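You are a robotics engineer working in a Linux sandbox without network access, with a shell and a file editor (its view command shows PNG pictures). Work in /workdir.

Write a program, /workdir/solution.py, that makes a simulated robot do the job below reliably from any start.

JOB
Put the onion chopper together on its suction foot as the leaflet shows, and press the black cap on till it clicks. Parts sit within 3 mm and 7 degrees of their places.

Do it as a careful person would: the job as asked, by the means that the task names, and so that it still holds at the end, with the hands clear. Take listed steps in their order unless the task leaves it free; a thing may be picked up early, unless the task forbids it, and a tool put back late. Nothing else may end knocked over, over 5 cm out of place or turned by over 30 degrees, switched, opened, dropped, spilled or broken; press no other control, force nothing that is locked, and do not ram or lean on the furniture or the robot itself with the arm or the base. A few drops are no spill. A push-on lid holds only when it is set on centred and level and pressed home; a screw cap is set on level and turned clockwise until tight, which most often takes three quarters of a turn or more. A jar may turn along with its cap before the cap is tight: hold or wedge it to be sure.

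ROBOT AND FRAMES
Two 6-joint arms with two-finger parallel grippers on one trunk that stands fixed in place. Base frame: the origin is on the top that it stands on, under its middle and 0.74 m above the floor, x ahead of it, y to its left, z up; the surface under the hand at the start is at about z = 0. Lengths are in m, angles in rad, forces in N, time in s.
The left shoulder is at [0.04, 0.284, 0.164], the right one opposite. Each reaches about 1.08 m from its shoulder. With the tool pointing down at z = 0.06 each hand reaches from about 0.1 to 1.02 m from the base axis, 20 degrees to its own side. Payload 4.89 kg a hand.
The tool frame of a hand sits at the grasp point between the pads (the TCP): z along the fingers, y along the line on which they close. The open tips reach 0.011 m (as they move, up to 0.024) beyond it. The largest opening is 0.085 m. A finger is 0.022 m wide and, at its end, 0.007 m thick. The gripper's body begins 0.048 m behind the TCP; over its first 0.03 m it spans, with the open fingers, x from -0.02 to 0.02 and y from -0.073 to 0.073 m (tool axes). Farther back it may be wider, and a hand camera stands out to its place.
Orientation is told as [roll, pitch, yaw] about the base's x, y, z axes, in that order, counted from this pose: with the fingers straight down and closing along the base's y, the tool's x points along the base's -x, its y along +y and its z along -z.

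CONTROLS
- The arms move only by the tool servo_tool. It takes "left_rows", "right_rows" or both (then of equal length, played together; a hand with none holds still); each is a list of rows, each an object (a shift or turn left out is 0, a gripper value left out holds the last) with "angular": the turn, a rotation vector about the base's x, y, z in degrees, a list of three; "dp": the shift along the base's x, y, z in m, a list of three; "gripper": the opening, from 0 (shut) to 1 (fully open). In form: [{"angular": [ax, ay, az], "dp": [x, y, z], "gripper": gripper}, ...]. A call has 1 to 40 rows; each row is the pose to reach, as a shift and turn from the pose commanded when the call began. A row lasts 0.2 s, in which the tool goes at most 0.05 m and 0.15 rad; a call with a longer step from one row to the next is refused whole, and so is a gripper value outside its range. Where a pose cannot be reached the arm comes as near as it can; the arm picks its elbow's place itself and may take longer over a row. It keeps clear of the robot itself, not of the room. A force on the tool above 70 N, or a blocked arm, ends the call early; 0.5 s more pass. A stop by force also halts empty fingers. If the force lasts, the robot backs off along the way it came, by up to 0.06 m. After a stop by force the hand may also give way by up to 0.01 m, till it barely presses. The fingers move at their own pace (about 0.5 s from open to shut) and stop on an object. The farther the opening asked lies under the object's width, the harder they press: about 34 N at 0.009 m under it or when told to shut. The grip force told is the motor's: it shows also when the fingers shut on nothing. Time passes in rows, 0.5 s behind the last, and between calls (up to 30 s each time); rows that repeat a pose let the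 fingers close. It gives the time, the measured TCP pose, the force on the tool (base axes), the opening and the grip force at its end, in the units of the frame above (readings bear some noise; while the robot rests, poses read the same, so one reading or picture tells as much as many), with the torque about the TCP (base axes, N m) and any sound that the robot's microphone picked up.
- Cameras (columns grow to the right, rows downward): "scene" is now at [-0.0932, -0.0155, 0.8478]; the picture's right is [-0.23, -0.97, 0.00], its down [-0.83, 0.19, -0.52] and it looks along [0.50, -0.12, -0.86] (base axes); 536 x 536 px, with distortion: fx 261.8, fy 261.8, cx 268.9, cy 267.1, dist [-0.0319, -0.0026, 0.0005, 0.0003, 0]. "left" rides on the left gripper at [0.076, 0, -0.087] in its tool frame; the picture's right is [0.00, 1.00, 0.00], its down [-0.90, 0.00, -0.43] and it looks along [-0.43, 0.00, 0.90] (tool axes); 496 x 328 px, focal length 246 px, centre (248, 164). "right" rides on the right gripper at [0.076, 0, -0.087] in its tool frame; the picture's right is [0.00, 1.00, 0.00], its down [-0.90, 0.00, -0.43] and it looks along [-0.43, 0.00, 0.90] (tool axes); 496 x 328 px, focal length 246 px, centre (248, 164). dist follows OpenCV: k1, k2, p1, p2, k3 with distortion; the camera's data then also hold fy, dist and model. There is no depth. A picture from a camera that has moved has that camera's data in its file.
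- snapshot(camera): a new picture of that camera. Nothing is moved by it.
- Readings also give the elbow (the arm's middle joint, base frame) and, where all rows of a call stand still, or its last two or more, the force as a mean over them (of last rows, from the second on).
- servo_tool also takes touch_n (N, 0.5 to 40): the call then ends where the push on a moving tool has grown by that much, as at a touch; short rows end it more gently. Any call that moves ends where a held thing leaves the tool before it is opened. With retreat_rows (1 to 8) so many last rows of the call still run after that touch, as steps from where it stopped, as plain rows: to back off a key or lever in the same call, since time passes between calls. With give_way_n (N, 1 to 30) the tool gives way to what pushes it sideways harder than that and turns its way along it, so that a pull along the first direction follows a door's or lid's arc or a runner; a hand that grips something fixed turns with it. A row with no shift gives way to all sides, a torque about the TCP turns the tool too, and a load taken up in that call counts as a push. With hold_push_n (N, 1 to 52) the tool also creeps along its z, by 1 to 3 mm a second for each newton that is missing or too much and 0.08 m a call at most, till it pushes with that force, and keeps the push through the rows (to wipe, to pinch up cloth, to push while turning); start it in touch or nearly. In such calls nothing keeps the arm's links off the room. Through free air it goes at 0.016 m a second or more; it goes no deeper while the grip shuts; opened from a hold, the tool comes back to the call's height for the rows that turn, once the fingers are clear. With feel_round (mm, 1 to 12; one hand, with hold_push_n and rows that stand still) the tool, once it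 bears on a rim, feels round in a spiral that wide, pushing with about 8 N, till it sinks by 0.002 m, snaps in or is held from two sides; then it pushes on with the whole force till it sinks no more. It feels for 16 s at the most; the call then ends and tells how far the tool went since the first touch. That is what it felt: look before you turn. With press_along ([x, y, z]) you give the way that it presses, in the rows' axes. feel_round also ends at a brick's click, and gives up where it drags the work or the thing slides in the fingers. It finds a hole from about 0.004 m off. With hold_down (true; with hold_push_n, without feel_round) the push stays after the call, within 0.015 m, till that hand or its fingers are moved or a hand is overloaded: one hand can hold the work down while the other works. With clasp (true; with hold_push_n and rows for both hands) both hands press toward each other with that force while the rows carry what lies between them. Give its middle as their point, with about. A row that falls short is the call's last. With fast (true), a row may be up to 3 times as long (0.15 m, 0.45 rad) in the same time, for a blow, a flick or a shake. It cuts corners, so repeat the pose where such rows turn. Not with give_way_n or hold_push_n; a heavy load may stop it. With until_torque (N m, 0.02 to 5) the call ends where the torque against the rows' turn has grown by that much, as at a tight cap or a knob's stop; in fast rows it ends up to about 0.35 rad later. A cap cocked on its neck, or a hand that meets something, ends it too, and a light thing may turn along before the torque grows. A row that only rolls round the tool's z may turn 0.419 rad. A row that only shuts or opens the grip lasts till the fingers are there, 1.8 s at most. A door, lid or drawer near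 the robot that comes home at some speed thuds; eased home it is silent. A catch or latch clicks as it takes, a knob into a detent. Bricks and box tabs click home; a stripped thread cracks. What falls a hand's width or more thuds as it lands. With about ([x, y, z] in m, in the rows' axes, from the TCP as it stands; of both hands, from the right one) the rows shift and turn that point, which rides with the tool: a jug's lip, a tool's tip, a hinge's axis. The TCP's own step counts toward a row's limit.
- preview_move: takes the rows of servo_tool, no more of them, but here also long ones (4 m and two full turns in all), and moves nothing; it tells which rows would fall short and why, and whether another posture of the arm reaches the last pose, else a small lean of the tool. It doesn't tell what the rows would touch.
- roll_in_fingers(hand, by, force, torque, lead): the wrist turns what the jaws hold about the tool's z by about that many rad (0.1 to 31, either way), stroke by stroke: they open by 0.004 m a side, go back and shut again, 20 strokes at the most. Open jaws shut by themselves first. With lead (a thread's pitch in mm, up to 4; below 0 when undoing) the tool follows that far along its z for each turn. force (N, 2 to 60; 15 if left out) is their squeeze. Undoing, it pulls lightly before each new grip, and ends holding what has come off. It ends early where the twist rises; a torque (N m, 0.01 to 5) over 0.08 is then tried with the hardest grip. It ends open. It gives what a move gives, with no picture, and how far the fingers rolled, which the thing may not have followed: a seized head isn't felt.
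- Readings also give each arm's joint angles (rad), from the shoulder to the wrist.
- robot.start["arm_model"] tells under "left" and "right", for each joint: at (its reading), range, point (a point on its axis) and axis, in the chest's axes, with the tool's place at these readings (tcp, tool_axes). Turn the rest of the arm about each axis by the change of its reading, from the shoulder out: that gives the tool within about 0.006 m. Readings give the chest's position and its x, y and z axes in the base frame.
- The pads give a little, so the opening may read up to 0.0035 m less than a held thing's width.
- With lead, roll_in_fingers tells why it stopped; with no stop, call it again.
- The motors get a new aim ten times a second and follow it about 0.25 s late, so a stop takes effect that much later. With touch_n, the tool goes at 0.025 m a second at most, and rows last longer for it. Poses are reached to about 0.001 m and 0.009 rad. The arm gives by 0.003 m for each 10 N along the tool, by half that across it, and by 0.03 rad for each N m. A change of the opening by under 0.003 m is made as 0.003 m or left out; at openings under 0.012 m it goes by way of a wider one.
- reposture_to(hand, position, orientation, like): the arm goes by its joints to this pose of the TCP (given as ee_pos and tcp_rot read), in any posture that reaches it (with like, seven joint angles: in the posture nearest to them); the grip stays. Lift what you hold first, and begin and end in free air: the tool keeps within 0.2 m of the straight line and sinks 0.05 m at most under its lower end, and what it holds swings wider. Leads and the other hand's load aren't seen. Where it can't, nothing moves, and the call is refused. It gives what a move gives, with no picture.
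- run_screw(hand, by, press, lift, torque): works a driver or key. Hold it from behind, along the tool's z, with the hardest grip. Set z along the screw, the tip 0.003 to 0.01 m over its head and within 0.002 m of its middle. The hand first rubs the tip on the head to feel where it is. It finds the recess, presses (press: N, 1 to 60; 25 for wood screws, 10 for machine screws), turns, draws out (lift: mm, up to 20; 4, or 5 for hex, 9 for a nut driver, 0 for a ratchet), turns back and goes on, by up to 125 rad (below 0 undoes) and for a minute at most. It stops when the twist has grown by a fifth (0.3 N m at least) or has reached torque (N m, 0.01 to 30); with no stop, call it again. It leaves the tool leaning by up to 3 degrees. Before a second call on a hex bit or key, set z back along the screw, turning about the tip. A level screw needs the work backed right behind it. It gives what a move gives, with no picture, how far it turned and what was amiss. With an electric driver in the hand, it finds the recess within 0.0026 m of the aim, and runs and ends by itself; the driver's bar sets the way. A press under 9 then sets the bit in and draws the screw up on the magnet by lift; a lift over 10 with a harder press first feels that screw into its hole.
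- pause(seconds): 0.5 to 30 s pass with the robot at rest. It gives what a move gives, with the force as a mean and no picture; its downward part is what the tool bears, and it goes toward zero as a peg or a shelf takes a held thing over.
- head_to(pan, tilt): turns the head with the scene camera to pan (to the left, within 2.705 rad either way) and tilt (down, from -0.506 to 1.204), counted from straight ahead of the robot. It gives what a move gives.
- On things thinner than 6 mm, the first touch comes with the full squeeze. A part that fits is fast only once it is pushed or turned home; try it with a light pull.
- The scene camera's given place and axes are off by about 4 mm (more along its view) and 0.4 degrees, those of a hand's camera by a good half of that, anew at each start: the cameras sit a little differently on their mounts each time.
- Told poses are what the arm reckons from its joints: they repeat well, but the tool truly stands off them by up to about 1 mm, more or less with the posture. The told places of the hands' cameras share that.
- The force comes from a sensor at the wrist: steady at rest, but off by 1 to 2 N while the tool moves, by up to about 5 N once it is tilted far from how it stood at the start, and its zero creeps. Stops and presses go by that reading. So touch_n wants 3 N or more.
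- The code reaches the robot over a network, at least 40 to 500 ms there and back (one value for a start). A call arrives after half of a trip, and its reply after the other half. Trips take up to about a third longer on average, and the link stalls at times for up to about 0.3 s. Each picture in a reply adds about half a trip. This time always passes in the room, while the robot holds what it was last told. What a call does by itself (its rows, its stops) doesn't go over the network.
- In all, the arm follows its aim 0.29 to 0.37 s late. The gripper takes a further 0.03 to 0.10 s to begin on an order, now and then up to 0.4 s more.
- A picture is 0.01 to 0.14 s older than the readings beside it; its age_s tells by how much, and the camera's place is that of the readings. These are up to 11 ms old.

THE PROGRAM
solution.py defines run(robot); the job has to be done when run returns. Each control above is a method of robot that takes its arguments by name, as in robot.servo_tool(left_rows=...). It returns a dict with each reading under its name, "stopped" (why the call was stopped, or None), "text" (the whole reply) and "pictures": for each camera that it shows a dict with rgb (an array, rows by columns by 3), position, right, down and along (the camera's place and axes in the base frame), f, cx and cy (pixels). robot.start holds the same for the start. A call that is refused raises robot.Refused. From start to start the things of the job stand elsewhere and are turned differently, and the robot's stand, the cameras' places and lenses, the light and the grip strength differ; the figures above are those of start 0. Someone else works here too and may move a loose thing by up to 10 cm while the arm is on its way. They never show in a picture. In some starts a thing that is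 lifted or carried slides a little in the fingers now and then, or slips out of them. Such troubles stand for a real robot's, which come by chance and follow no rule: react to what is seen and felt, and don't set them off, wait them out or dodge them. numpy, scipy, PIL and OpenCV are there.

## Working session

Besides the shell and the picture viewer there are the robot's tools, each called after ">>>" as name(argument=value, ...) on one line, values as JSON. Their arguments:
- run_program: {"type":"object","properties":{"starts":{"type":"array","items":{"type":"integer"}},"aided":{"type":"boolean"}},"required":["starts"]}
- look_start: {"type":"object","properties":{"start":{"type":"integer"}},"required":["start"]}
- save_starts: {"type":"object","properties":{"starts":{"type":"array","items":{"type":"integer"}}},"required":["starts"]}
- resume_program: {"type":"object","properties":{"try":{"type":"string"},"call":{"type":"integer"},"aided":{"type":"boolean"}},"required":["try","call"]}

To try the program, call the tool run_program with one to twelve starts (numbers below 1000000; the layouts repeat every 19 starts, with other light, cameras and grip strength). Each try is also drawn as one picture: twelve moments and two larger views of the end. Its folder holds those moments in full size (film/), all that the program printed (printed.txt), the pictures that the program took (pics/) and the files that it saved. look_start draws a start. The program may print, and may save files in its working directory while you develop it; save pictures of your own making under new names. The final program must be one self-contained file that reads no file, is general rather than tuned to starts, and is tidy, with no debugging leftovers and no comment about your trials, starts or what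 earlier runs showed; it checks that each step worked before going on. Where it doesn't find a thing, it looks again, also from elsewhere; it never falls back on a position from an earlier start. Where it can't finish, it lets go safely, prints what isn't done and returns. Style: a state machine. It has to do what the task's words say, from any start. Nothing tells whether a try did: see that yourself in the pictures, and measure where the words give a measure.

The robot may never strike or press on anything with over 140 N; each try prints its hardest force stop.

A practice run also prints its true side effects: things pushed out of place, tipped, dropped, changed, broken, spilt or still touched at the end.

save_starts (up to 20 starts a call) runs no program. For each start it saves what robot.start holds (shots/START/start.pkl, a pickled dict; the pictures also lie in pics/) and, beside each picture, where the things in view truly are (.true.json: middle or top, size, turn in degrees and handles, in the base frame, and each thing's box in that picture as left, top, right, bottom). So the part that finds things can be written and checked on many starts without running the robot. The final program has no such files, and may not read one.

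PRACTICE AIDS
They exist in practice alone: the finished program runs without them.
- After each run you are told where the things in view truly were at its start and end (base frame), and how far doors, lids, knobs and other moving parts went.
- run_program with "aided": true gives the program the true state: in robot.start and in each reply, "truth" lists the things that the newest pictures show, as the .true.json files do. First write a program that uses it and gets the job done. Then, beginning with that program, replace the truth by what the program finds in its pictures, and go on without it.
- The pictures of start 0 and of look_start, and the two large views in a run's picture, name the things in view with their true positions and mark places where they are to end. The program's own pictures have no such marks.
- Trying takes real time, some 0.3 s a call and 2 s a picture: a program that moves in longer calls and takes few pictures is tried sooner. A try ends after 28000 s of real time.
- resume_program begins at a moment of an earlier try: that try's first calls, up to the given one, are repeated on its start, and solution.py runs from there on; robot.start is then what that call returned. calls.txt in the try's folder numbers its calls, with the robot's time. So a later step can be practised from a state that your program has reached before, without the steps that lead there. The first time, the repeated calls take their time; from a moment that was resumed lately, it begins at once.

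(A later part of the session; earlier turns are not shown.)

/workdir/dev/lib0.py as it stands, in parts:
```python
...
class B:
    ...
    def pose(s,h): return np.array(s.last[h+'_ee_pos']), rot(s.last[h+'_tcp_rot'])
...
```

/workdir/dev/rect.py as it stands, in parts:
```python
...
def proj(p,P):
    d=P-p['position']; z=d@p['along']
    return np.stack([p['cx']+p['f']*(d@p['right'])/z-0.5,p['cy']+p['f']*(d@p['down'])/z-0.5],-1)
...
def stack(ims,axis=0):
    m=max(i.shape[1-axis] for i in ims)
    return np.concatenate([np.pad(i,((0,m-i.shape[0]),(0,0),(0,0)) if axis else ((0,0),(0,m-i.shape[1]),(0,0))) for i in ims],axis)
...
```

>>> run_program(starts=[29,30,31,32,33,34,35,36,37], aided=true)

```text
start 29: the program ran to its end; ended at 38 s after 21 calls; force stops 0; side effects: none; picture: runs/010_start29/film.png
truly, at the start (base frame, m): crank chopper bowl middle [0.457, 0.308, 0.04], turned 79.0 degrees; square spindle middle [0.016, 0.132, 0.062], turned -108.0 degrees; green paddle middle [0.343, 0.09, 0.01], turned 122.0 degrees; spacer ring middle [0.209, 0.313, 0.007], turned -129.0 degrees; orange paddle middle [0.222, 0.169, 0.01], turned 130.0 degrees; splash guard middle [0.38, -0.253, 0.007], turned 0.0 degrees; crank chopper lid middle [0.189, -0.251, 0.015], turned 77.0 degrees; crank middle [0.275, -0.388, 0.022], turned -29.0 degrees; spindle cap middle [0.12, 0.016, 0.008], turned 146.0 degrees; leaflet middle [0.587, -0.049, 0.133], turned -90.0 degrees
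truly, at the end (base frame, m): crank chopper bowl middle [0.457, 0.308, 0.04], turned 79.0 degrees; square spindle middle [0.016, 0.132, 0.062], turned -108.0 degrees; green paddle middle [0.343, 0.09, 0.01], turned 122.0 degrees; spacer ring middle [0.209, 0.313, 0.007], turned -129.0 degrees; orange paddle middle [0.222, 0.169, 0.01], turned 130.0 degrees; splash guard middle [0.38, -0.253, 0.007], turned 0.0 degrees; crank chopper lid middle [0.189, -0.251, 0.015], turned 77.0 degrees; crank middle [0.275, -0.388, 0.022], turned -29.0 degrees; spindle cap middle [0.12, 0.016, 0.008], turned 146.0 degrees
19.056894302368164

start 30: the program ran to its end; ended at 36 s after 20 calls; force stops 0; side effects: none; picture: runs/010_start30/film.png
truly, at the start (base frame, m): crank chopper bowl middle [0.439, 0.133, 0.04], turned 98.0 degrees; square spindle middle [0.36, -0.176, 0.062], turned 177.0 degrees; green paddle middle [0.293, 0.148, 0.01], turned -137.0 degrees; spacer ring middle [0.372, 0.296, 0.007], turned -48.0 degrees; orange paddle middle [0.456, 0.347, 0.01], turned 98.0 degrees; splash guard middle [0.464, -0.254, 0.007], turned 84.0 degrees; crank chopper lid middle [0.134, -0.227, 0.015], turned -167.0 degrees; crank middle [0.338, -0.303, 0.022], turned 118.0 degrees; leaflet middle [0.685, 0.051, 0.133], turned -87.0 degrees
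truly, at the end (base frame, m): crank chopper bowl middle [0.439, 0.133, 0.04], turned 98.0 degrees; square spindle middle [0.36, -0.176, 0.062], turned 177.0 degrees; green paddle middle [0.293, 0.148, 0.01], turned -137.0 degrees; spacer ring middle [0.372, 0.296, 0.007], turned -48.0 degrees; orange paddle middle [0.456, 0.347, 0.01], turned 98.0 degrees; splash guard middle [0.464, -0.254, 0.007], turned 84.0 degrees; crank chopper lid middle [0.134, -0.227, 0.015], turned -167.0 degrees; crank middle [0.338, -0.303, 0.022], turned 118.0 degrees; spindle cap middle [0.197, -0.392, 0.008], turned -136.0 degrees
15.96028447151184

start 31: the program ran to its end; ended at 36 s after 21 calls; force stops 0; side effects: none; picture: runs/010_start31/film.png
truly, at the start (base frame, m): crank chopper bowl middle [0.38, 0.125, 0.04], turned -102.0 degrees; square spindle middle [0.317, 0.343, 0.062], turned -171.0 degrees; spacer ring middle [0.274, 0.053, 0.007], turned 165.0 degrees; orange paddle middle [0.004, 0.108, 0.01], turned 134.0 degrees; splash guard middle [0.315, -0.443, 0.007], turned 90.0 degrees; crank chopper lid middle [0.368, -0.235, 0.015], turned 153.0 degrees; crank middle [0.193, -0.272, 0.022], turned 66.0 degrees; leaflet middle [0.608, -0.167, 0.133], turned -92.0 degrees
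truly, at the end (base frame, m): crank chopper bowl middle [0.38, 0.125, 0.04], turned -102.0 degrees; square spindle middle [0.317, 0.343, 0.062], turned -171.0 degrees; green paddle middle [0.114, 0.271, 0.01], turned 30.0 degrees; spacer ring middle [0.274, 0.053, 0.007], turned 165.0 degrees; orange paddle middle [0.004, 0.108, 0.01], turned 134.0 degrees; splash guard middle [0.315, -0.443, 0.007], turned 90.0 degrees; crank chopper lid middle [0.368, -0.235, 0.015], turned 153.0 degrees; crank middle [0.193, -0.272, 0.022], turned 66.0 degrees; spindle cap middle [0.087, 0.009, 0.008], turned -150.0 degrees
15.012022733688354

start 32: the program ran to its end; ended at 37 s after 21 calls; force stops 0; side effects: none; picture: runs/010_start32/film.png
truly, at the start (base frame, m): crank chopper bowl middle [0.408, 0.143, 0.04], turned 180.0 degrees; square spindle middle [0.283, -0.066, 0.062], turned -147.0 degrees; green paddle middle [0.521, 0.262, 0.01], turned 61.0 degrees; spacer ring middle [0.229, 0.133, 0.007], turned 158.0 degrees; orange paddle middle [0.239, 0.202, 0.01], turned 21.0 degrees; splash guard middle [0.221, -0.224, 0.007], turned -57.0 degrees; crank chopper lid middle [0.433, -0.261, 0.015], turned -157.0 degrees; crank middle [0.286, 0.057, 0.022], turned 179.0 degrees; spindle cap middle [0.212, -0.102, 0.008], turned 157.0 degrees; leaflet middle [0.653, -0.092, 0.133], turned -83.0 degrees
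truly, at the end (base frame, m): crank chopper bowl middle [0.408, 0.143, 0.04], turned 180.0 degrees; square spindle middle [0.283, -0.066, 0.062], turned -147.0 degrees; green paddle middle [0.521, 0.262, 0.01], turned 61.0 degrees; spacer ring middle [0.229, 0.133, 0.007], turned 158.0 degrees; orange paddle middle [0.239, 0.202, 0.01], turned 21.0 degrees; splash guard middle [0.221, -0.224, 0.007], turned -57.0 degrees; crank chopper lid middle [0.433, -0.261, 0.015], turned -157.0 degrees; crank middle [0.286, 0.057, 0.022], turned 179.0 degrees; spindle cap middle [0.212, -0.102, 0.008], turned 157.0 degrees
16.114213228225708

start 33: the program ran to its end; ended at 39 s after 21 calls; force stops 0; side effects: none; picture: runs/010_start33/film.png
truly, at the start (base frame, m): crank chopper bowl middle [0.19, 0.143, 0.04], turned 124.0 degrees; square spindle middle [0.392, 0.253, 0.062], turned -9.0 degrees; green paddle middle [0.377, 0.147, 0.01], turned -52.0 degrees; spacer ring middle [0.311, 0.303, 0.007], turned -48.0 degrees; orange paddle middle [0.45, 0.381, 0.01], turned 37.0 degrees; splash guard middle [0.334, -0.508, 0.007], turned -38.0 degrees; crank chopper lid middle [0.382, -0.274, 0.015], turned 167.0 degrees; crank middle [0.24, -0.092, 0.022], turned -17.0 degrees; spindle cap middle [0.329, -0.156, 0.008], turned 140.0 degrees; leaflet middle [0.636, -0.117, 0.133], turned -78.0 degrees
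truly, at the end (base frame, m): crank chopper bowl middle [0.19, 0.143, 0.04], turned 124.0 degrees; square spindle middle [0.392, 0.253, 0.062], turned -9.0 degrees; green paddle middle [0.377, 0.147, 0.01], turned -52.0 degrees; spacer ring middle [0.311, 0.303, 0.007], turned -48.0 degrees; orange paddle middle [0.45, 0.381, 0.01], turned 37.0 degrees; crank chopper lid middle [0.382, -0.274, 0.015], turned 167.0 degrees; crank middle [0.24, -0.092, 0.022], turned -17.0 degrees; spindle cap middle [0.329, -0.156, 0.008], turned 140.0 degrees
17.233459949493408

start 34: the program ran to its end; ended at 35 s after 20 calls; force stops 0; side effects: none; picture: runs/010_start34/film.png
truly, at the start (base frame, m): crank chopper bowl middle [0.48, 0.068, 0.04], turned 82.0 degrees; square spindle middle [0.238, 0.262, 0.062], turned -73.0 degrees; green paddle middle [0.247, 0.142, 0.01], turned 22.0 degrees; spacer ring middle [0.449, 0.175, 0.007], turned 161.0 degrees; orange paddle middle [0.478, 0.353, 0.01], turned -32.0 degrees; splash guard middle [0.128, -0.249, 0.007], turned -9.0 degrees; crank chopper lid middle [0.483, -0.234, 0.015], turned -174.0 degrees; crank middle [0.26, -0.135, 0.022], turned 45.0 degrees; spindle cap middle [0.502, -0.126, 0.008], turned -63.0 degrees; leaflet middle [0.687, -0.163, 0.133], turned -89.0 degrees
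truly, at the end (base frame, m): crank chopper bowl middle [0.48, 0.068, 0.04], turned 82.0 degrees; square spindle middle [0.238, 0.262, 0.062], turned -73.0 degrees; green paddle middle [0.247, 0.142, 0.01], turned 22.0 degrees; spacer ring middle [0.449, 0.175, 0.007], turned 161.0 degrees; orange paddle middle [0.478, 0.353, 0.01], turned -32.0 degrees; splash guard middle [0.128, -0.249, 0.007], turned -9.0 degrees; crank chopper lid middle [0.483, -0.234, 0.015], turned -174.0 degrees; crank middle [0.26, -0.135, 0.022], turned 45.0 degrees; spindle cap middle [0.502, -0.126, 0.008], turned -63.0 degrees
18.338122367858887

start 35: the program ran to its end; ended at 38 s after 21 calls; force stops 0; side effects: none; picture: runs/010_start35/film.png
truly, at the start (base frame, m): crank chopper bowl middle [0.417, 0.161, 0.04], turned -118.0 degrees; square spindle middle [0.169, 0.135, 0.062], turned 12.0 degrees; green paddle middle [0.378, 0.316, 0.01], turned -161.0 degrees; spacer ring middle [0.246, 0.205, 0.007], turned 124.0 degrees; orange paddle middle [0.562, 0.384, 0.01], turned -136.0 degrees; splash guard middle [0.408, -0.483, 0.007], turned -30.0 degrees; crank chopper lid middle [0.447, -0.129, 0.015], turned 0.0 degrees; crank middle [0.404, -0.319, 0.022], turned 84.0 degrees; spindle cap middle [0.305, -0.175, 0.008], turned -177.0 degrees; leaflet middle [0.701, 0.067, 0.133], turned -89.0 degrees
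truly, at the end (base frame, m): crank chopper bowl middle [0.417, 0.161, 0.04], turned -118.0 degrees; square spindle middle [0.169, 0.135, 0.062], turned 12.0 degrees; green paddle middle [0.378, 0.316, 0.01], turned -161.0 degrees; spacer ring middle [0.246, 0.205, 0.007], turned 124.0 degrees; orange paddle middle [0.562, 0.384, 0.01], turned -136.0 degrees; splash guard middle [0.408, -0.483, 0.007], turned -30.0 degrees; crank chopper lid middle [0.447, -0.129, 0.015], turned 0.0 degrees; crank middle [0.404, -0.319, 0.022], turned 84.0 degrees; spindle cap middle [0.305, -0.175, 0.008], turned -177.0 degrees
19.253165006637573

start 36: the program ran to its end; ended at 36 s after 20 calls; force stops 0; side effects: none; picture: runs/010_start36/film.png
truly, at the start (base frame, m): crank chopper bowl middle [0.416, -0.008, 0.04], turned 97.0 degrees; square spindle middle [0.188, 0.007, 0.062], turned 96.0 degrees; green paddle middle [0.355, 0.187, 0.01], turned -107.0 degrees; spacer ring middle [0.125, 0.012, 0.007], turned -84.0 degrees; orange paddle middle [0.106, 0.14, 0.01], turned 138.0 degrees; crank chopper lid middle [0.356, -0.424, 0.015], turned -9.0 degrees; crank middle [0.154, -0.216, 0.022], turned -31.0 degrees; spindle cap middle [0.445, -0.268, 0.008], turned -10.0 degrees; leaflet middle [0.651, -0.122, 0.133], turned -89.0 degrees
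truly, at the end (base frame, m): crank chopper bowl middle [0.416, -0.008, 0.04], turned 97.0 degrees; square spindle middle [0.188, 0.007, 0.062], turned 96.0 degrees; green paddle middle [0.355, 0.187, 0.01], turned -107.0 degrees; spacer ring middle [0.125, 0.012, 0.007], turned -84.0 degrees; orange paddle middle [0.106, 0.14, 0.01], turned 138.0 degrees; crank chopper lid middle [0.356, -0.424, 0.015], turned -9.0 degrees; crank middle [0.154, -0.216, 0.022], turned -31.0 degrees; spindle cap middle [0.445, -0.268, 0.008], turned -10.0 degrees
16.737648725509644

start 37: the program ran to its end; ended at 34 s after 20 calls; force stops 0; side effects: none; picture: runs/010_start37/film.png
truly, at the start (base frame, m): crank chopper bowl middle [0.435, 0.144, 0.04], turned 131.0 degrees; square spindle middle [0.362, 0.39, 0.062], turned -2.0 degrees; green paddle middle [0.279, 0.274, 0.01], turned 95.0 degrees; spacer ring middle [0.603, 0.32, 0.007], turned 124.0 degrees; orange paddle middle [0.125, -0.035, 0.01], turned -87.0 degrees; splash guard middle [0.406, -0.371, 0.007], turned -104.0 degrees; crank chopper lid middle [0.17, -0.264, 0.015], turned -140.0 degrees; crank middle [0.451, -0.234, 0.022], turned -35.0 degrees; spindle cap middle [0.288, -0.121, 0.008], turned -61.0 degrees; leaflet middle [0.654, -0.149, 0.133], turned -88.0 degrees
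truly, at the end (base frame, m): crank chopper bowl middle [0.435, 0.144, 0.04], turned 131.0 degrees; square spindle middle [0.362, 0.39, 0.062], turned -2.0 degrees; green paddle middle [0.279, 0.274, 0.01], turned 95.0 degrees; spacer ring middle [0.603, 0.32, 0.007], turned 124.0 degrees; orange paddle middle [0.125, -0.035, 0.01], turned -87.0 degrees; splash guard middle [0.406, -0.371, 0.007], turned -104.0 degrees; crank chopper lid middle [0.17, -0.264, 0.015], turned -140.0 degrees; crank middle [0.451, -0.234, 0.022], turned -35.0 degrees; spindle cap middle [0.288, -0.121, 0.008], turned -61.0 degrees
18.222039937973022
```

```bash
cd /workdir; cat > dev/data.py <<'EOF'
import pickle,glob,numpy as np
SHORT={'crank chopper bowl':'bowl','square spindle':'spindle','green paddle':'green','spacer ring':'spacer','orange paddle':'orange','splash guard':'guard','crank chopper lid':'lid','crank':'crank','spindle cap':'cap','leaflet':'leaflet'}
def load(d): return pickle.load(open(d+'/log.pkl','rb'))
def snaps(L):
    out=[];tag=None;last=L[0][2]
    for n,k,o in L:
        if n=='note': tag=k
        if 'left_ee_pos' in o: last=o
        if n=='snapshot':
            h=k['camera']; out.append(dict(hand=h,pic=o['pictures'][h],read=last,tag=tag,truth=o.get('truth'))); tag=None
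    return out
def truth(L):
    T={}
    for n,k,o in L:
        for t in o.get('truth',[]) or []:
            c=np.array(t['centre']); y=np.radians(t['yaw']); n=SHORT[t['name']]
            if n=='crank': c[:2]-=0.030*np.array([np.cos(y),np.sin(y)])
            T[n]=np.array([c[0],c[1],y])
    return T
def surveys(): return sorted(glob.glob('/workdir/runs/009_*')+glob.glob('/workdir/runs/010_*'))
EOF
cat > dev/col.py <<'EOF'
import sys; sys.path.insert(0,'dev')
from data import *; from rect import proj
import cv2
PT={'green':[(0,0.011,0.02),(0,-0.011,0.02),(0.03,0,0.007)],'orange':[(0,0.011,0.02),(0,-0.011,0.02),(0.03,0,0.007)],'spacer':[(0.013,0,0.014),(0,0.013,0.014),(-0.013,0,0.014)],'guard':[(0.035,0,0.003),(-0.035,0,0.003)],'lid':[(0.045,0,0.011),(-0.045,0,0.011)],'crank':[(0.03,0,0.007),(0,0.011,0.015)],'cap':[(0,0,0.012)],'spindle':[(0,0,0.05),(0,0,0.005)],'bowl':[(0.03,0,0.003),(-0.03,0,0.003)]}
S={k:[] for k in list(PT)+['table']}
for d in surveys():
    L=load(d);T=truth(L)
    if len(T)<10: print(d,'missing',set(SHORT.values())-set(T))
    for n,t in T.items():
        r=[np.hypot(t[0]-0.06,t[1]-s*0.42) for s in (1,-1)]
        if min(r)<0.25: print(int(d[-2:])-19,n,t[:2].round(3),np.round(r,3),end=' | ')
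    for s in snaps(L)[:6]:
        p=s['pic']; im=np.log(cv2.GaussianBlur(p['rgb'].astype(np.float32),(0,0),0.6)+6)
        sub=im[:190,100:400].reshape(-1,3); tab=np.median(sub,0)
        f=lambda c:np.stack([c[...,0]-c[...,1],c[...,2]-c[...,1],c.max(-1)*0+c.mean(-1)],-1)
        S['table'].append(f(tab))
        for n in PT:
            if n not in T: continue
            x,y,a=T[n]
            for q in PT[n]:
                u,v=proj(p,np.array([x+q[0]*np.cos(a)-q[1]*np.sin(a),y+q[0]*np.sin(a)+q[1]*np.cos(a),q[2]])).round().astype(int)
                if 5<u<490 and 5<v<195: S[n].append(f(im[v,u]-tab))
print()
for n,v in S.items(): print(n,len(v),*[np.percentile(np.array(v)[:,i],[3,15,50,85,97]).round(2) for i in range(3)])
EOF
python3 dev/col.py
```

```text
0 crank [ 0.248 -0.53 ] [0.968 0.218] | 1 spacer [0.226 0.234] [0.249 0.675] | 1 crank [ 0.108 -0.252] [0.674 0.174] | 2 orange [0.197 0.319] [0.17  0.752] | 2 crank [ 0.137 -0.249] [0.673 0.188] | 3 lid [ 0.225 -0.242] [0.682 0.243] | 3 crank [ 0.151 -0.507] [0.931 0.126] | 3 cap [ 0.269 -0.409] [0.855 0.209] | 4 crank [ 0.139 -0.258] [0.683 0.18 ] | 5 crank [ 0.232 -0.393] [0.831 0.175] | 6 green [0.243 0.339] [0.2   0.781] | 6 cap [ 0.306 -0.415] [0.87  0.246] | 6 crank [ 0.109 -0.33 ] [0.752 0.102] | 8 crank [ 0.168 -0.339] [0.766 0.135] | 9 orange [0.273 0.314] [0.238 0.764] | 9 lid [ 0.285 -0.407] [0.857 0.225] | 9 cap [ 0.179 -0.253] [0.683 0.205] | 10 spacer [0.209 0.313] [0.183 0.748] | 10 lid [ 0.189 -0.251] [0.683 0.213] | 10 crank [ 0.249 -0.373] [0.816 0.194] | 11 lid [ 0.134 -0.227] [0.651 0.207] | 11 cap [ 0.197 -0.392] [0.823 0.14 ] | 12 crank [ 0.181 -0.299] [0.729 0.171] | 12 green [0.114 0.271] [0.158 0.693] | 15 spindle [0.238 0.262] [0.238 0.705] | 15 guard [ 0.128 -0.249] [0.672 0.184] | 17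 crank [ 0.128 -0.201] [0.624 0.23 ] | 17 guard [ 0.201 -0.492] [0.923 0.158] | 18 lid [ 0.17  -0.264] [0.693 0.191] | 
green 184 [-0.94 -0.83 -0.64 -0.33 -0.16] [-0.59 -0.41 -0.28 -0.17 -0.  ] [-0.94 -0.6  -0.29 -0.08  0.06]
orange 155 [0.1  0.17 0.24 0.3  0.39] [-0.63 -0.47 -0.29 -0.15 -0.05] [-0.68 -0.41 -0.14  0.06  0.21]
spacer 174 [-0.69 -0.58 -0.44 -0.22 -0.07] [0.22 0.46 0.65 0.74 0.8 ] [-1.08 -0.62 -0.25 -0.03  0.22]
guard 90 [-0.14 -0.11 -0.1  -0.07 -0.05] [-0.92 -0.88 -0.76 -0.64 -0.47] [-0.2  -0.05  0.08  0.18  0.32]
lid 103 [-0.28 -0.27 -0.26 -0.24 -0.22] [0.23 0.26 0.28 0.31 0.32] [0.25 0.36 0.54 0.64 0.72]
crank 91 [0.08 0.36 0.72 0.83 0.92] [0.04 0.16 0.24 0.29 0.33] [-0.93 -0.72 -0.42 -0.22 -0.03]
cap 53 [-0.31 -0.29 -0.27 -0.25 -0.23] [0.26 0.29 0.33 0.36 0.39] [-1.23 -0.94 -0.7  -0.47 -0.23]
spindle 112 [-0.26 -0.22 -0.17 -0.13 -0.1 ] [0.14 0.19 0.23 0.29 0.32] [-1.25 -0.98 -0.71 -0.53 -0.34]
bowl 124 [-0.17 -0.14 -0.1  -0.08 -0.04] [0.1  0.12 0.14 0.2  0.23] [-0.36 -0.24 -0.1   0.09  0.19]
table 114 [0.21 0.24 0.27 0.29 0.32] [-0.4  -0.38 -0.34 -0.3  -0.26] [4.44 4.5  4.63 4.75 4.84]
```

```bash
mkdir -p /workdir/src; cd /workdir; cat > src/10_shapes.py <<'EOF'
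"""Assembles the onion chopper on its suction foot.

The hand cameras find each part by its colour and outline. A state machine then takes the parts in
the leaflet's order: look, grip, carry, thread on, check. Lengths are in m, angles in rad.
"""
from dataclasses import dataclass, field

import cv2
import numpy as np
from scipy.spatial.transform import Rotation

MM = 0.001
UP = np.array([0.0, 0.0, 1.0])
HANDS = ("left", "right")
SIDE = {"left": 1, "right": -1}


# ---------------------------------------------------------------------------------------------
# Frames: 4 x 4 matrices
# ---------------------------------------------------------------------------------------------

def frame(place=(0, 0, 0), yaw=0.0, pitch=0.0, roll=0.0):
    result = np.eye(4)
    result[:3, :3] = Rotation.from_euler("xyz", [roll, pitch, yaw]).as_matrix()
    result[:3, 3] = place
    return result


def moved(pose, step):
    """The pose shifted by step[:3] and turned about its origin by the rotation vector step[3:]."""
    result = pose.copy()
    result[:3, 3] += step[:3]
    if len(step) > 3:
        result[:3, :3] = cv2.Rodrigues(np.array(step[3:], float))[0] @ pose[:3, :3]
    return result


def apply(pose, points):
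    return points @ pose[:3, :3].T + pose[:3, 3]


def yaw_of(pose):
    return np.arctan2(pose[1, 0], pose[0, 0])


def lean_of(pose):
    return np.arccos(np.clip(pose[2, 2], -1, 1))


def wrap(angle, period=2 * np.pi):
    return (angle + period / 2) % period - period / 2


FINGERS_DOWN = np.diag([-1.0, 1.0, -1.0, 1.0])


def tool_frame(aim):
    """The tool's frame for an aim: x, y, z, roll, pitch and yaw as the robot tells them."""
    return frame(aim[:3], aim[5], aim[4], aim[3]) @ FINGERS_DOWN


# ---------------------------------------------------------------------------------------------
# Shapes: every thing is a few convex pieces, given in mm from the middle of its underside
# ---------------------------------------------------------------------------------------------

def lathe(*profile, x=0.0, sides=48):
    """Corners of a round piece with these (radius, height) pairs."""
    turn = np.arange(sides) * 2 * np.pi / sides
    return MM * np.vstack([np.c_[x + r * np.cos(turn), r * np.sin(turn), np.full(sides, z)]
                           for r, z in profile])


def square(*profile):
    """Corners of a square piece with these (half width, height) pairs."""
    return MM * np.array([(a * w, b * w, z) for w, z in profile for a in (-1, 1) for b in (-1, 1)])


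def slab(half_width, *outline):
    """Corners of a plate with this (x, z) outline."""
    return MM * np.array([(x, y, z) for x, z in outline for y in (-half_width, half_width)])


@dataclass
class Shape:
    colour: str
    pieces: list
    rims: list = field(default_factory=list)    # (radius, height) of sharp round edges on top
    period: float = 0.0                         # it looks the same after this turn; 0 if round
    dark: list = field(default_factory=list)    # black pieces of a coloured thing


def paddle(colour):
    blade = [(13, 0.5), (44.5, 0.5), (46.5, 2.5), (46.5, 8), (44, 10), (13, 8)]
    return Shape(colour, [lathe((14, 0), (14.5, 0.5), (14.5, 19.3), (13.8, 20)), slab(2, *blade),
                          slab(2, *[(-x, z) for x, z in blade])], period=np.pi)


SPINDLE_TIP = lathe((3.7, 115), (3.7, 122.5), (2.3, 124), sides=24)
KNOB_AT = 65
SHAPES = {
    "leaflet": Shape("paper", [slab(210, (-96, 0), (0, 265), (-90, 0))], period=2 * np.pi),
    "foot": Shape("white", [lathe((68, 5), (66, 28))], dark=[lathe((75, 0), (73, 5))]),
    "lid": Shape("white", [lathe((63, 7), (63, 11)), lathe((19, 11), (19, 30)),
                           lathe((52, 0), (55.5, 4), (55.5, 7))], rims=[(10.5, 30)]),
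    "guard": Shape("yellow", [lathe((48, 0), (48, 3)), lathe((15.3, 3), (15.3, 14))],
                   rims=[(10.5, 14)]),
    "green": paddle("green"),
    "orange": paddle("orange"),
    "spacer": Shape("blue", [lathe((15.5, 0), (15.5, 14))], rims=[(10.5, 14)]),
    "crank": Shape("red", [lathe((14, 0), (14.5, 0.5), (14.5, 13.3), (13.8, 14)),
                           slab(9, (10, 0), (KNOB_AT, 0), (KNOB_AT, 7), (10, 7)),
                           lathe((9, 0), (9, 7), x=KNOB_AT, sides=24)], period=2 * np.pi,
                   dark=[lathe((9, 7), (9, 41), (6, 44), x=KNOB_AT, sides=24)]),
    "spindle": Shape("black", [lathe((18, 0), (18, 6)), square((7, 6), (7, 113), (5.7, 115)),
                               SPINDLE_TIP], period=np.pi / 2),
    "cap": Shape("black", [lathe((12, 0), (13, 1), (13, 13.5), (10.5, 16))]),
    "bowl": Shape("clear", [lathe((52.5, 0), (60, 80))], rims=[(60, 80)]),
}
EOF
cat > src/20_vision.py <<'EOF'


# ---------------------------------------------------------------------------------------------
# The robot's own outline
# ---------------------------------------------------------------------------------------------

ARM_BASE = {"left": np.array([0.06, 0.42]), "right": np.array([0.06, -0.42])}
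FULL_OPENING = 0.085


def fingertip_reach(opening):
    """How far the tips stand beyond the TCP; the fingers swing on 57 mm links."""
    return np.sqrt(0.0572 ** 2 - (0.0376 - (FULL_OPENING - opening) / 2) ** 2) - 0.032


def finger_pieces(opening):
    """The fingers and the palm as convex pieces in the tool's frame."""
    y, z = opening / 2, fingertip_reach(opening)
    outlines = [(0.011, [(y, z), (y + 0.008, z), (y + 0.02, z - 0.036), (y, z - 0.038)]),
                (0.014, [(y + 0.002, z - 0.036), (y + 0.02, z - 0.03), (y + 0.033, z - 0.05),
                         (0.07, -0.09), (0.03, -0.09)]),
                (0.02, [(y + 0.002, z - 0.04), (y + 0.014, z - 0.046), (0.02, -0.08),
                        (0.006, -0.075)]),
                (0.02, [(0, -0.05), (0.03, -0.05), (0.03, -0.08), (0, -0.08)])]
    return [np.array([(x, side * a, b) for a, b in outline for x in (-half, half)])
            for half, outline in outlines for side in (-1, 1)]


def fixed_pieces():
    """The arms' bases and the camera's mast, in the base frame."""
    bases = [lathe((78, 0), (78, 20), (62, 60), (62, 230)) + [*ARM_BASE[hand], 0] for hand in HANDS]
    return bases + [lathe((52, 0), (52, 15), x=-30), slab(28, (-70, 0), (10, 0), (10, 160), (-70, 160)),
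                    slab(25, (-110, 100), (-40, 100), (-40, 400), (-110, 400))]


# ---------------------------------------------------------------------------------------------
# Pictures
# ---------------------------------------------------------------------------------------------

TABLE = slab(760, (-130, 0), (780, 0))


def ramp(value, low, high):
    return np.clip((value - low) / (high - low), 0, 1)


def colour_share(colour, red, blue, light):
    """How surely pixels have this colour, from their log tint and brightness against the wood."""
    pale = blue - red
    if colour == "green":
        return ramp(-red, 0.12, 0.32) * ramp(-blue - 0.3 * red, -0.08, 0.08) * ramp(blue - 2.5 * red, -0.1, 0.2)
    if colour == "orange":
        return ramp(-pale, 0.13, 0.33) * ramp(red, 0.0, 0.1) * ramp(-blue, -0.03, 0.08)
    if colour == "yellow":
        return ramp(-blue, 0.15, 0.45) * ramp(-red, -0.08, 0.0) * ramp(-blue + 1.5 * red, -0.1, 0.1)
    if colour == "blue":
        return ramp(pale, 0.6, 0.85) * ramp(blue, 0.2, 0.35)
    if colour == "red":
        return ramp(red, 0.1, 0.35) * ramp(blue, -0.12, 0.0)
    if colour == "white":
        return ramp(pale, 0.22, 0.42) * ramp(light, -0.35, -0.05) * ramp(-pale, -0.9, -0.7)
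    if colour == "black":
        return ramp(pale, 0.1, 0.26) * ramp(-light, 0.05, 0.35) * ramp(blue, 0.0, 0.1) * ramp(-pale, -0.95, -0.75)
    if colour == "paper":
        return ramp(np.hypot(red, blue), 0.1, 0.22)
    return ramp(pale, -0.1, 0.4)


class View:
    """A picture of a hand's camera, with the tool's pose and the pixels that nothing hides."""

    def __init__(self, picture, hand, tool, opening, mount):
        self.hand, self.tool, self.mount = hand, tool, mount
        self.told = np.eye(4)
        self.told[:3] = np.c_[picture["right"], picture["down"], picture["along"], picture["position"]]
        self.focal = picture["f"]
        self.centre = np.array([picture["cx"], picture["cy"]]) - 0.5
        self.rgb = cv2.GaussianBlur(picture["rgb"].astype(np.float32), (0, 0), 0.6)
        self.size = self.rgb.shape[:2]
        self.clear = ~self.cover([apply(tool, piece) for piece in finger_pieces(opening)]
                                 + fixed_pieces(), 3)
        log = np.log(self.rgb + 6)
        tint = np.dstack([log[..., 0] - log[..., 1], log[..., 2] - log[..., 1], log.mean(2)])
        wood = self.clear & (abs(tint[..., 0] - 0.3) < 0.17) & (abs(tint[..., 1] + 0.38) < 0.2)
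        self.tint = tint - np.median(tint[wood if wood.sum() > 500 else self.clear], axis=0)
        self.shares = {}

    @property
    def camera(self):
        return self.told @ self.mount

    def share(self, colour):
        if colour not in self.shares:
            self.shares[colour] = colour_share(colour, *self.tint.transpose(2, 0, 1))
        return self.shares[colour]

    def project(self, points, camera=None):
        camera = self.camera if camera is None else camera
        local = (points - camera[:3, 3]) @ camera[:3, :3]
        return self.centre + self.focal * local[..., :2] / np.maximum(local[..., 2:], 0.01)

    def point_at(self, pixel, height):
        """Where the pixel's ray comes down to this height."""
        camera = self.camera
        ray = camera[:3, :3] @ np.r_[(pixel - self.centre) / self.focal, 1]
        return camera[:3, 3] + ray * (height - camera[2, 3]) / min(ray[2], -0.05)

    def cover(self, pieces, margin=0, corner=(0, 0), size=None):
        """The pixels that these convex pieces cover, within a window of the picture."""
        mask = np.zeros(size or self.size, np.uint8)
        camera = self.camera
        for piece in pieces:
            if ((piece - camera[:3, 3]) @ camera[:3, 2]).max() > 0.02:
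                pixels = np.clip(self.project(piece, camera) - corner, -4000, 4000)
                cv2.fillConvexPoly(mask, cv2.convexHull(np.int32(pixels * 16)), 1, shift=4)
        return grown(mask, margin)

    def read(self, image, pixels):
        pixels = np.float32(pixels)
        return cv2.remap(image, pixels[..., 0], pixels[..., 1], cv2.INTER_LINEAR)


def grown(mask, margin):
    if margin:
        disc = cv2.getStructuringElement(cv2.MORPH_ELLIPSE, (2 * margin + 1,) * 2)
        mask = cv2.dilate(np.uint8(mask), disc)
    return mask > 0


def placed(shape, pose, dark=True):
    return [apply(pose, piece) for piece in shape.pieces + (shape.dark if dark else [])]
EOF
cat > dev/common.py <<'EOF'
import sys,glob,types,pickle
sys.path.insert(0,'/workdir/dev')
from data import *
def build(files=None):
    src=''.join(open(f).read() for f in sorted(glob.glob('/workdir/src/*.py')))
    open('/workdir/dev/sol.py','w').write(src)
build()
from sol import *
import sol
def view(s,mount=None):
    h=s['hand']; r=s['read']
    return View(s['pic'],h,tool_frame(np.r_[r[h+'_ee_pos'],r[h+'_tcp_rot']]),r[h+'_grip_width'],np.eye(4) if mount is None else mount)
def up(v,k=2): return cv2.resize(np.clip(v.rgb,0,255).astype(np.uint8),None,fx=k,fy=k,interpolation=cv2.INTER_CUBIC)
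def draw(v,im,pieces,k=2,col=(0,255,255)):
    for p in pieces:
        px=(v.project(p)+0.5)*k-0.5
        cv2.polylines(im,[cv2.convexHull(np.int32(np.clip(px,-4000,4000)*16))],True,col,1,cv2.LINE_AA,4)
def grid(ims,n,name='/workdir/pics/b.png'):
    H=max(i.shape[0] for i in ims);W=max(i.shape[1] for i in ims)
    ims=[np.pad(i,((0,H-i.shape[0]),(0,W-i.shape[1]),(0,0))) for i in ims]
    ims=ims+[ims[0]*0]*(-len(ims)%n)
    cv2.imwrite(name,np.vstack([np.hstack(ims[i:i+n]) for i in range(0,len(ims),n)])[...,::-1])
def old(run):
    return [dict(hand=h,pic=p,read=r,tag=t) for t,h,p,r in pickle.load(open(f'/workdir/runs/{run}/log.pkl','rb'))]
EOF
cat > dev/t1.py <<'EOF'
from common import *
L=load('/workdir/runs/009_start19');T=truth(L);S=snaps(L)
O=old('006_start0'); L2=load('/workdir/runs/010_start29');T2=truth(L2);S2=snaps(L2)
ims=[]
for s,T in [(S[2],T),(S[5],T),(S2[0],T2),(S2[3],T2),(O[1],{}),(O[17],{})]:
    v=view(s); im=up(v,2)
    draw(v,im,[apply(v.tool,p) for p in finger_pieces(s['read'][s['hand']+'_grip_width'])]+fixed_pieces())
    for n,t in T.items(): draw(v,im,placed(SHAPES[n],frame([t[0],t[1],0],t[2]+(np.pi/2 if n=='leaflet' else 0))),col=(255,0,255))
    ims.append(im[::-1,::-1])
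grid(ims,2)
EOF
python3 dev/t1.py
```

```text
(no output)
```

View /workdir/pics/b.png

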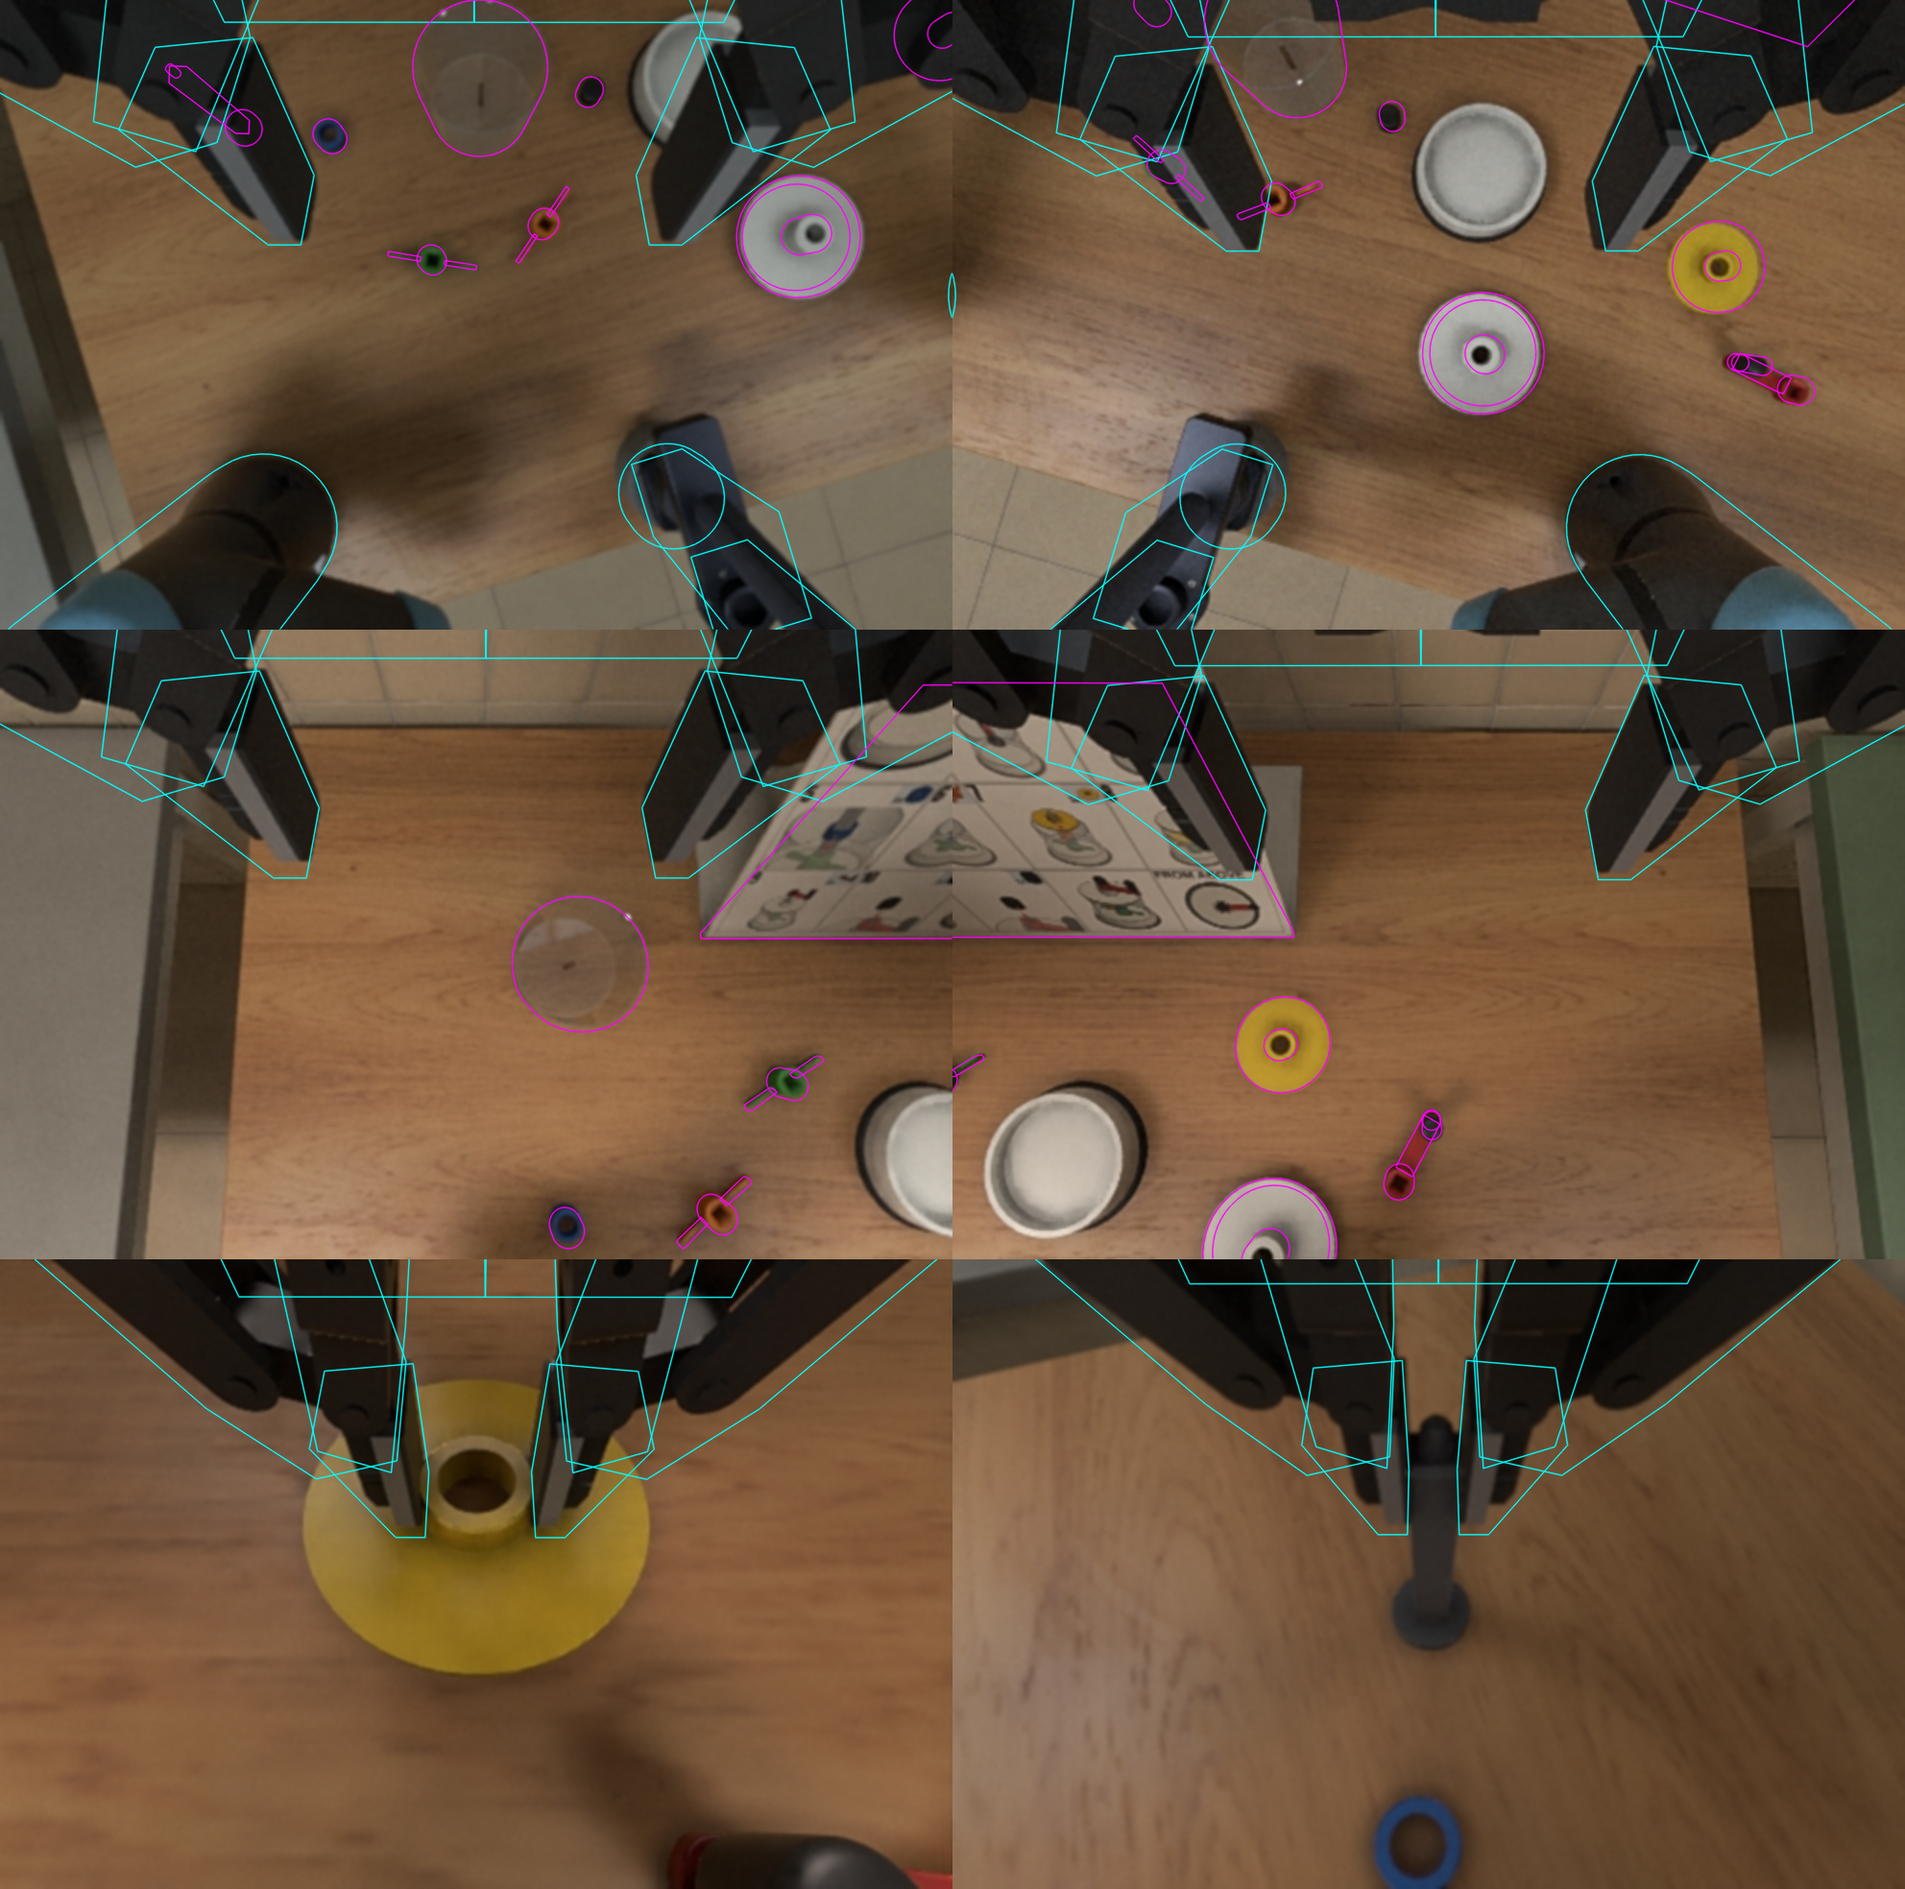

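```bash
cd /workdir; cat > dev/t2.py <<'EOF'
from common import *
L=load('/workdir/runs/009_start19');S=snaps(L)
def tri(obs):
    A=np.zeros((3,3));b=np.zeros(3)
    for v,(x,y) in obs:
        x=x*1984/1932%992; y=y*1984/1932%656; px=np.array([495-(x-0.5)/2,327-(y-0.5)/2])
        c=v.camera[:3,3]; d=v.point_at(px,0)-c; d/=np.linalg.norm(d); P=np.eye(3)-np.outer(d,d); A+=P;b+=P@c
    return np.linalg.solve(A,b).round(3)
a,b=view(S[2]),view(S[5])
print(tri([(a,(667,430)),(b,(1205,424))]),tri([(a,(726,424)),(b,(1265,430))]),tri([(a,(760,612)),(b,(1168,610))]),tri([(a,(712,520)),(b,(1222,520))]))
for v,px in [(a,(625,480)),(a,(640,440)),(a,(655,428)),(b,(1305,480)),(b,(1275,428))]:
    x=px[0]*1984/1932%992; y=px[1]*1984/1932%656; print(v.point_at(np.array([495-x/2,327-y/2]),0.003).round(3))
# leaflet top corners in run 3
O=old('003_start0'); 
def tri2(obs):
    A=np.zeros((3,3));b=np.zeros(3)
    for s,(x,y) in obs:
        v=view(s);px=np.array([495-x,327-y]); c=v.camera[:3,3]; d=v.camera[:3,:3]@np.r_[(px-v.centre)/v.focal,1]; d/=np.linalg.norm(d); P=np.eye(3)-np.outer(d,d); A+=P;b+=P@c
    return np.linalg.solve(A,b).round(3)
print(tri2([(O[1],(175,88)),(O[2],(551-496,89))]),tri2([(O[9],(172,918-656)),(O[10],(542-496,918-656))]))
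EOF
python3 dev/t2.py
```

```text
[0.077 0.023 0.116] [ 0.076 -0.023  0.114] [-0.067  0.001  0.133] [-0.016 -0.001  0.082]
[0.006 0.046 0.003]
[0.041 0.019 0.003]
[0.048 0.    0.003]
[ 0.006 -0.047  0.003]
[ 0.049 -0.001  0.003]
[ 0.758 -0.021  0.267] [ 0.608 -0.017  0.007]
```

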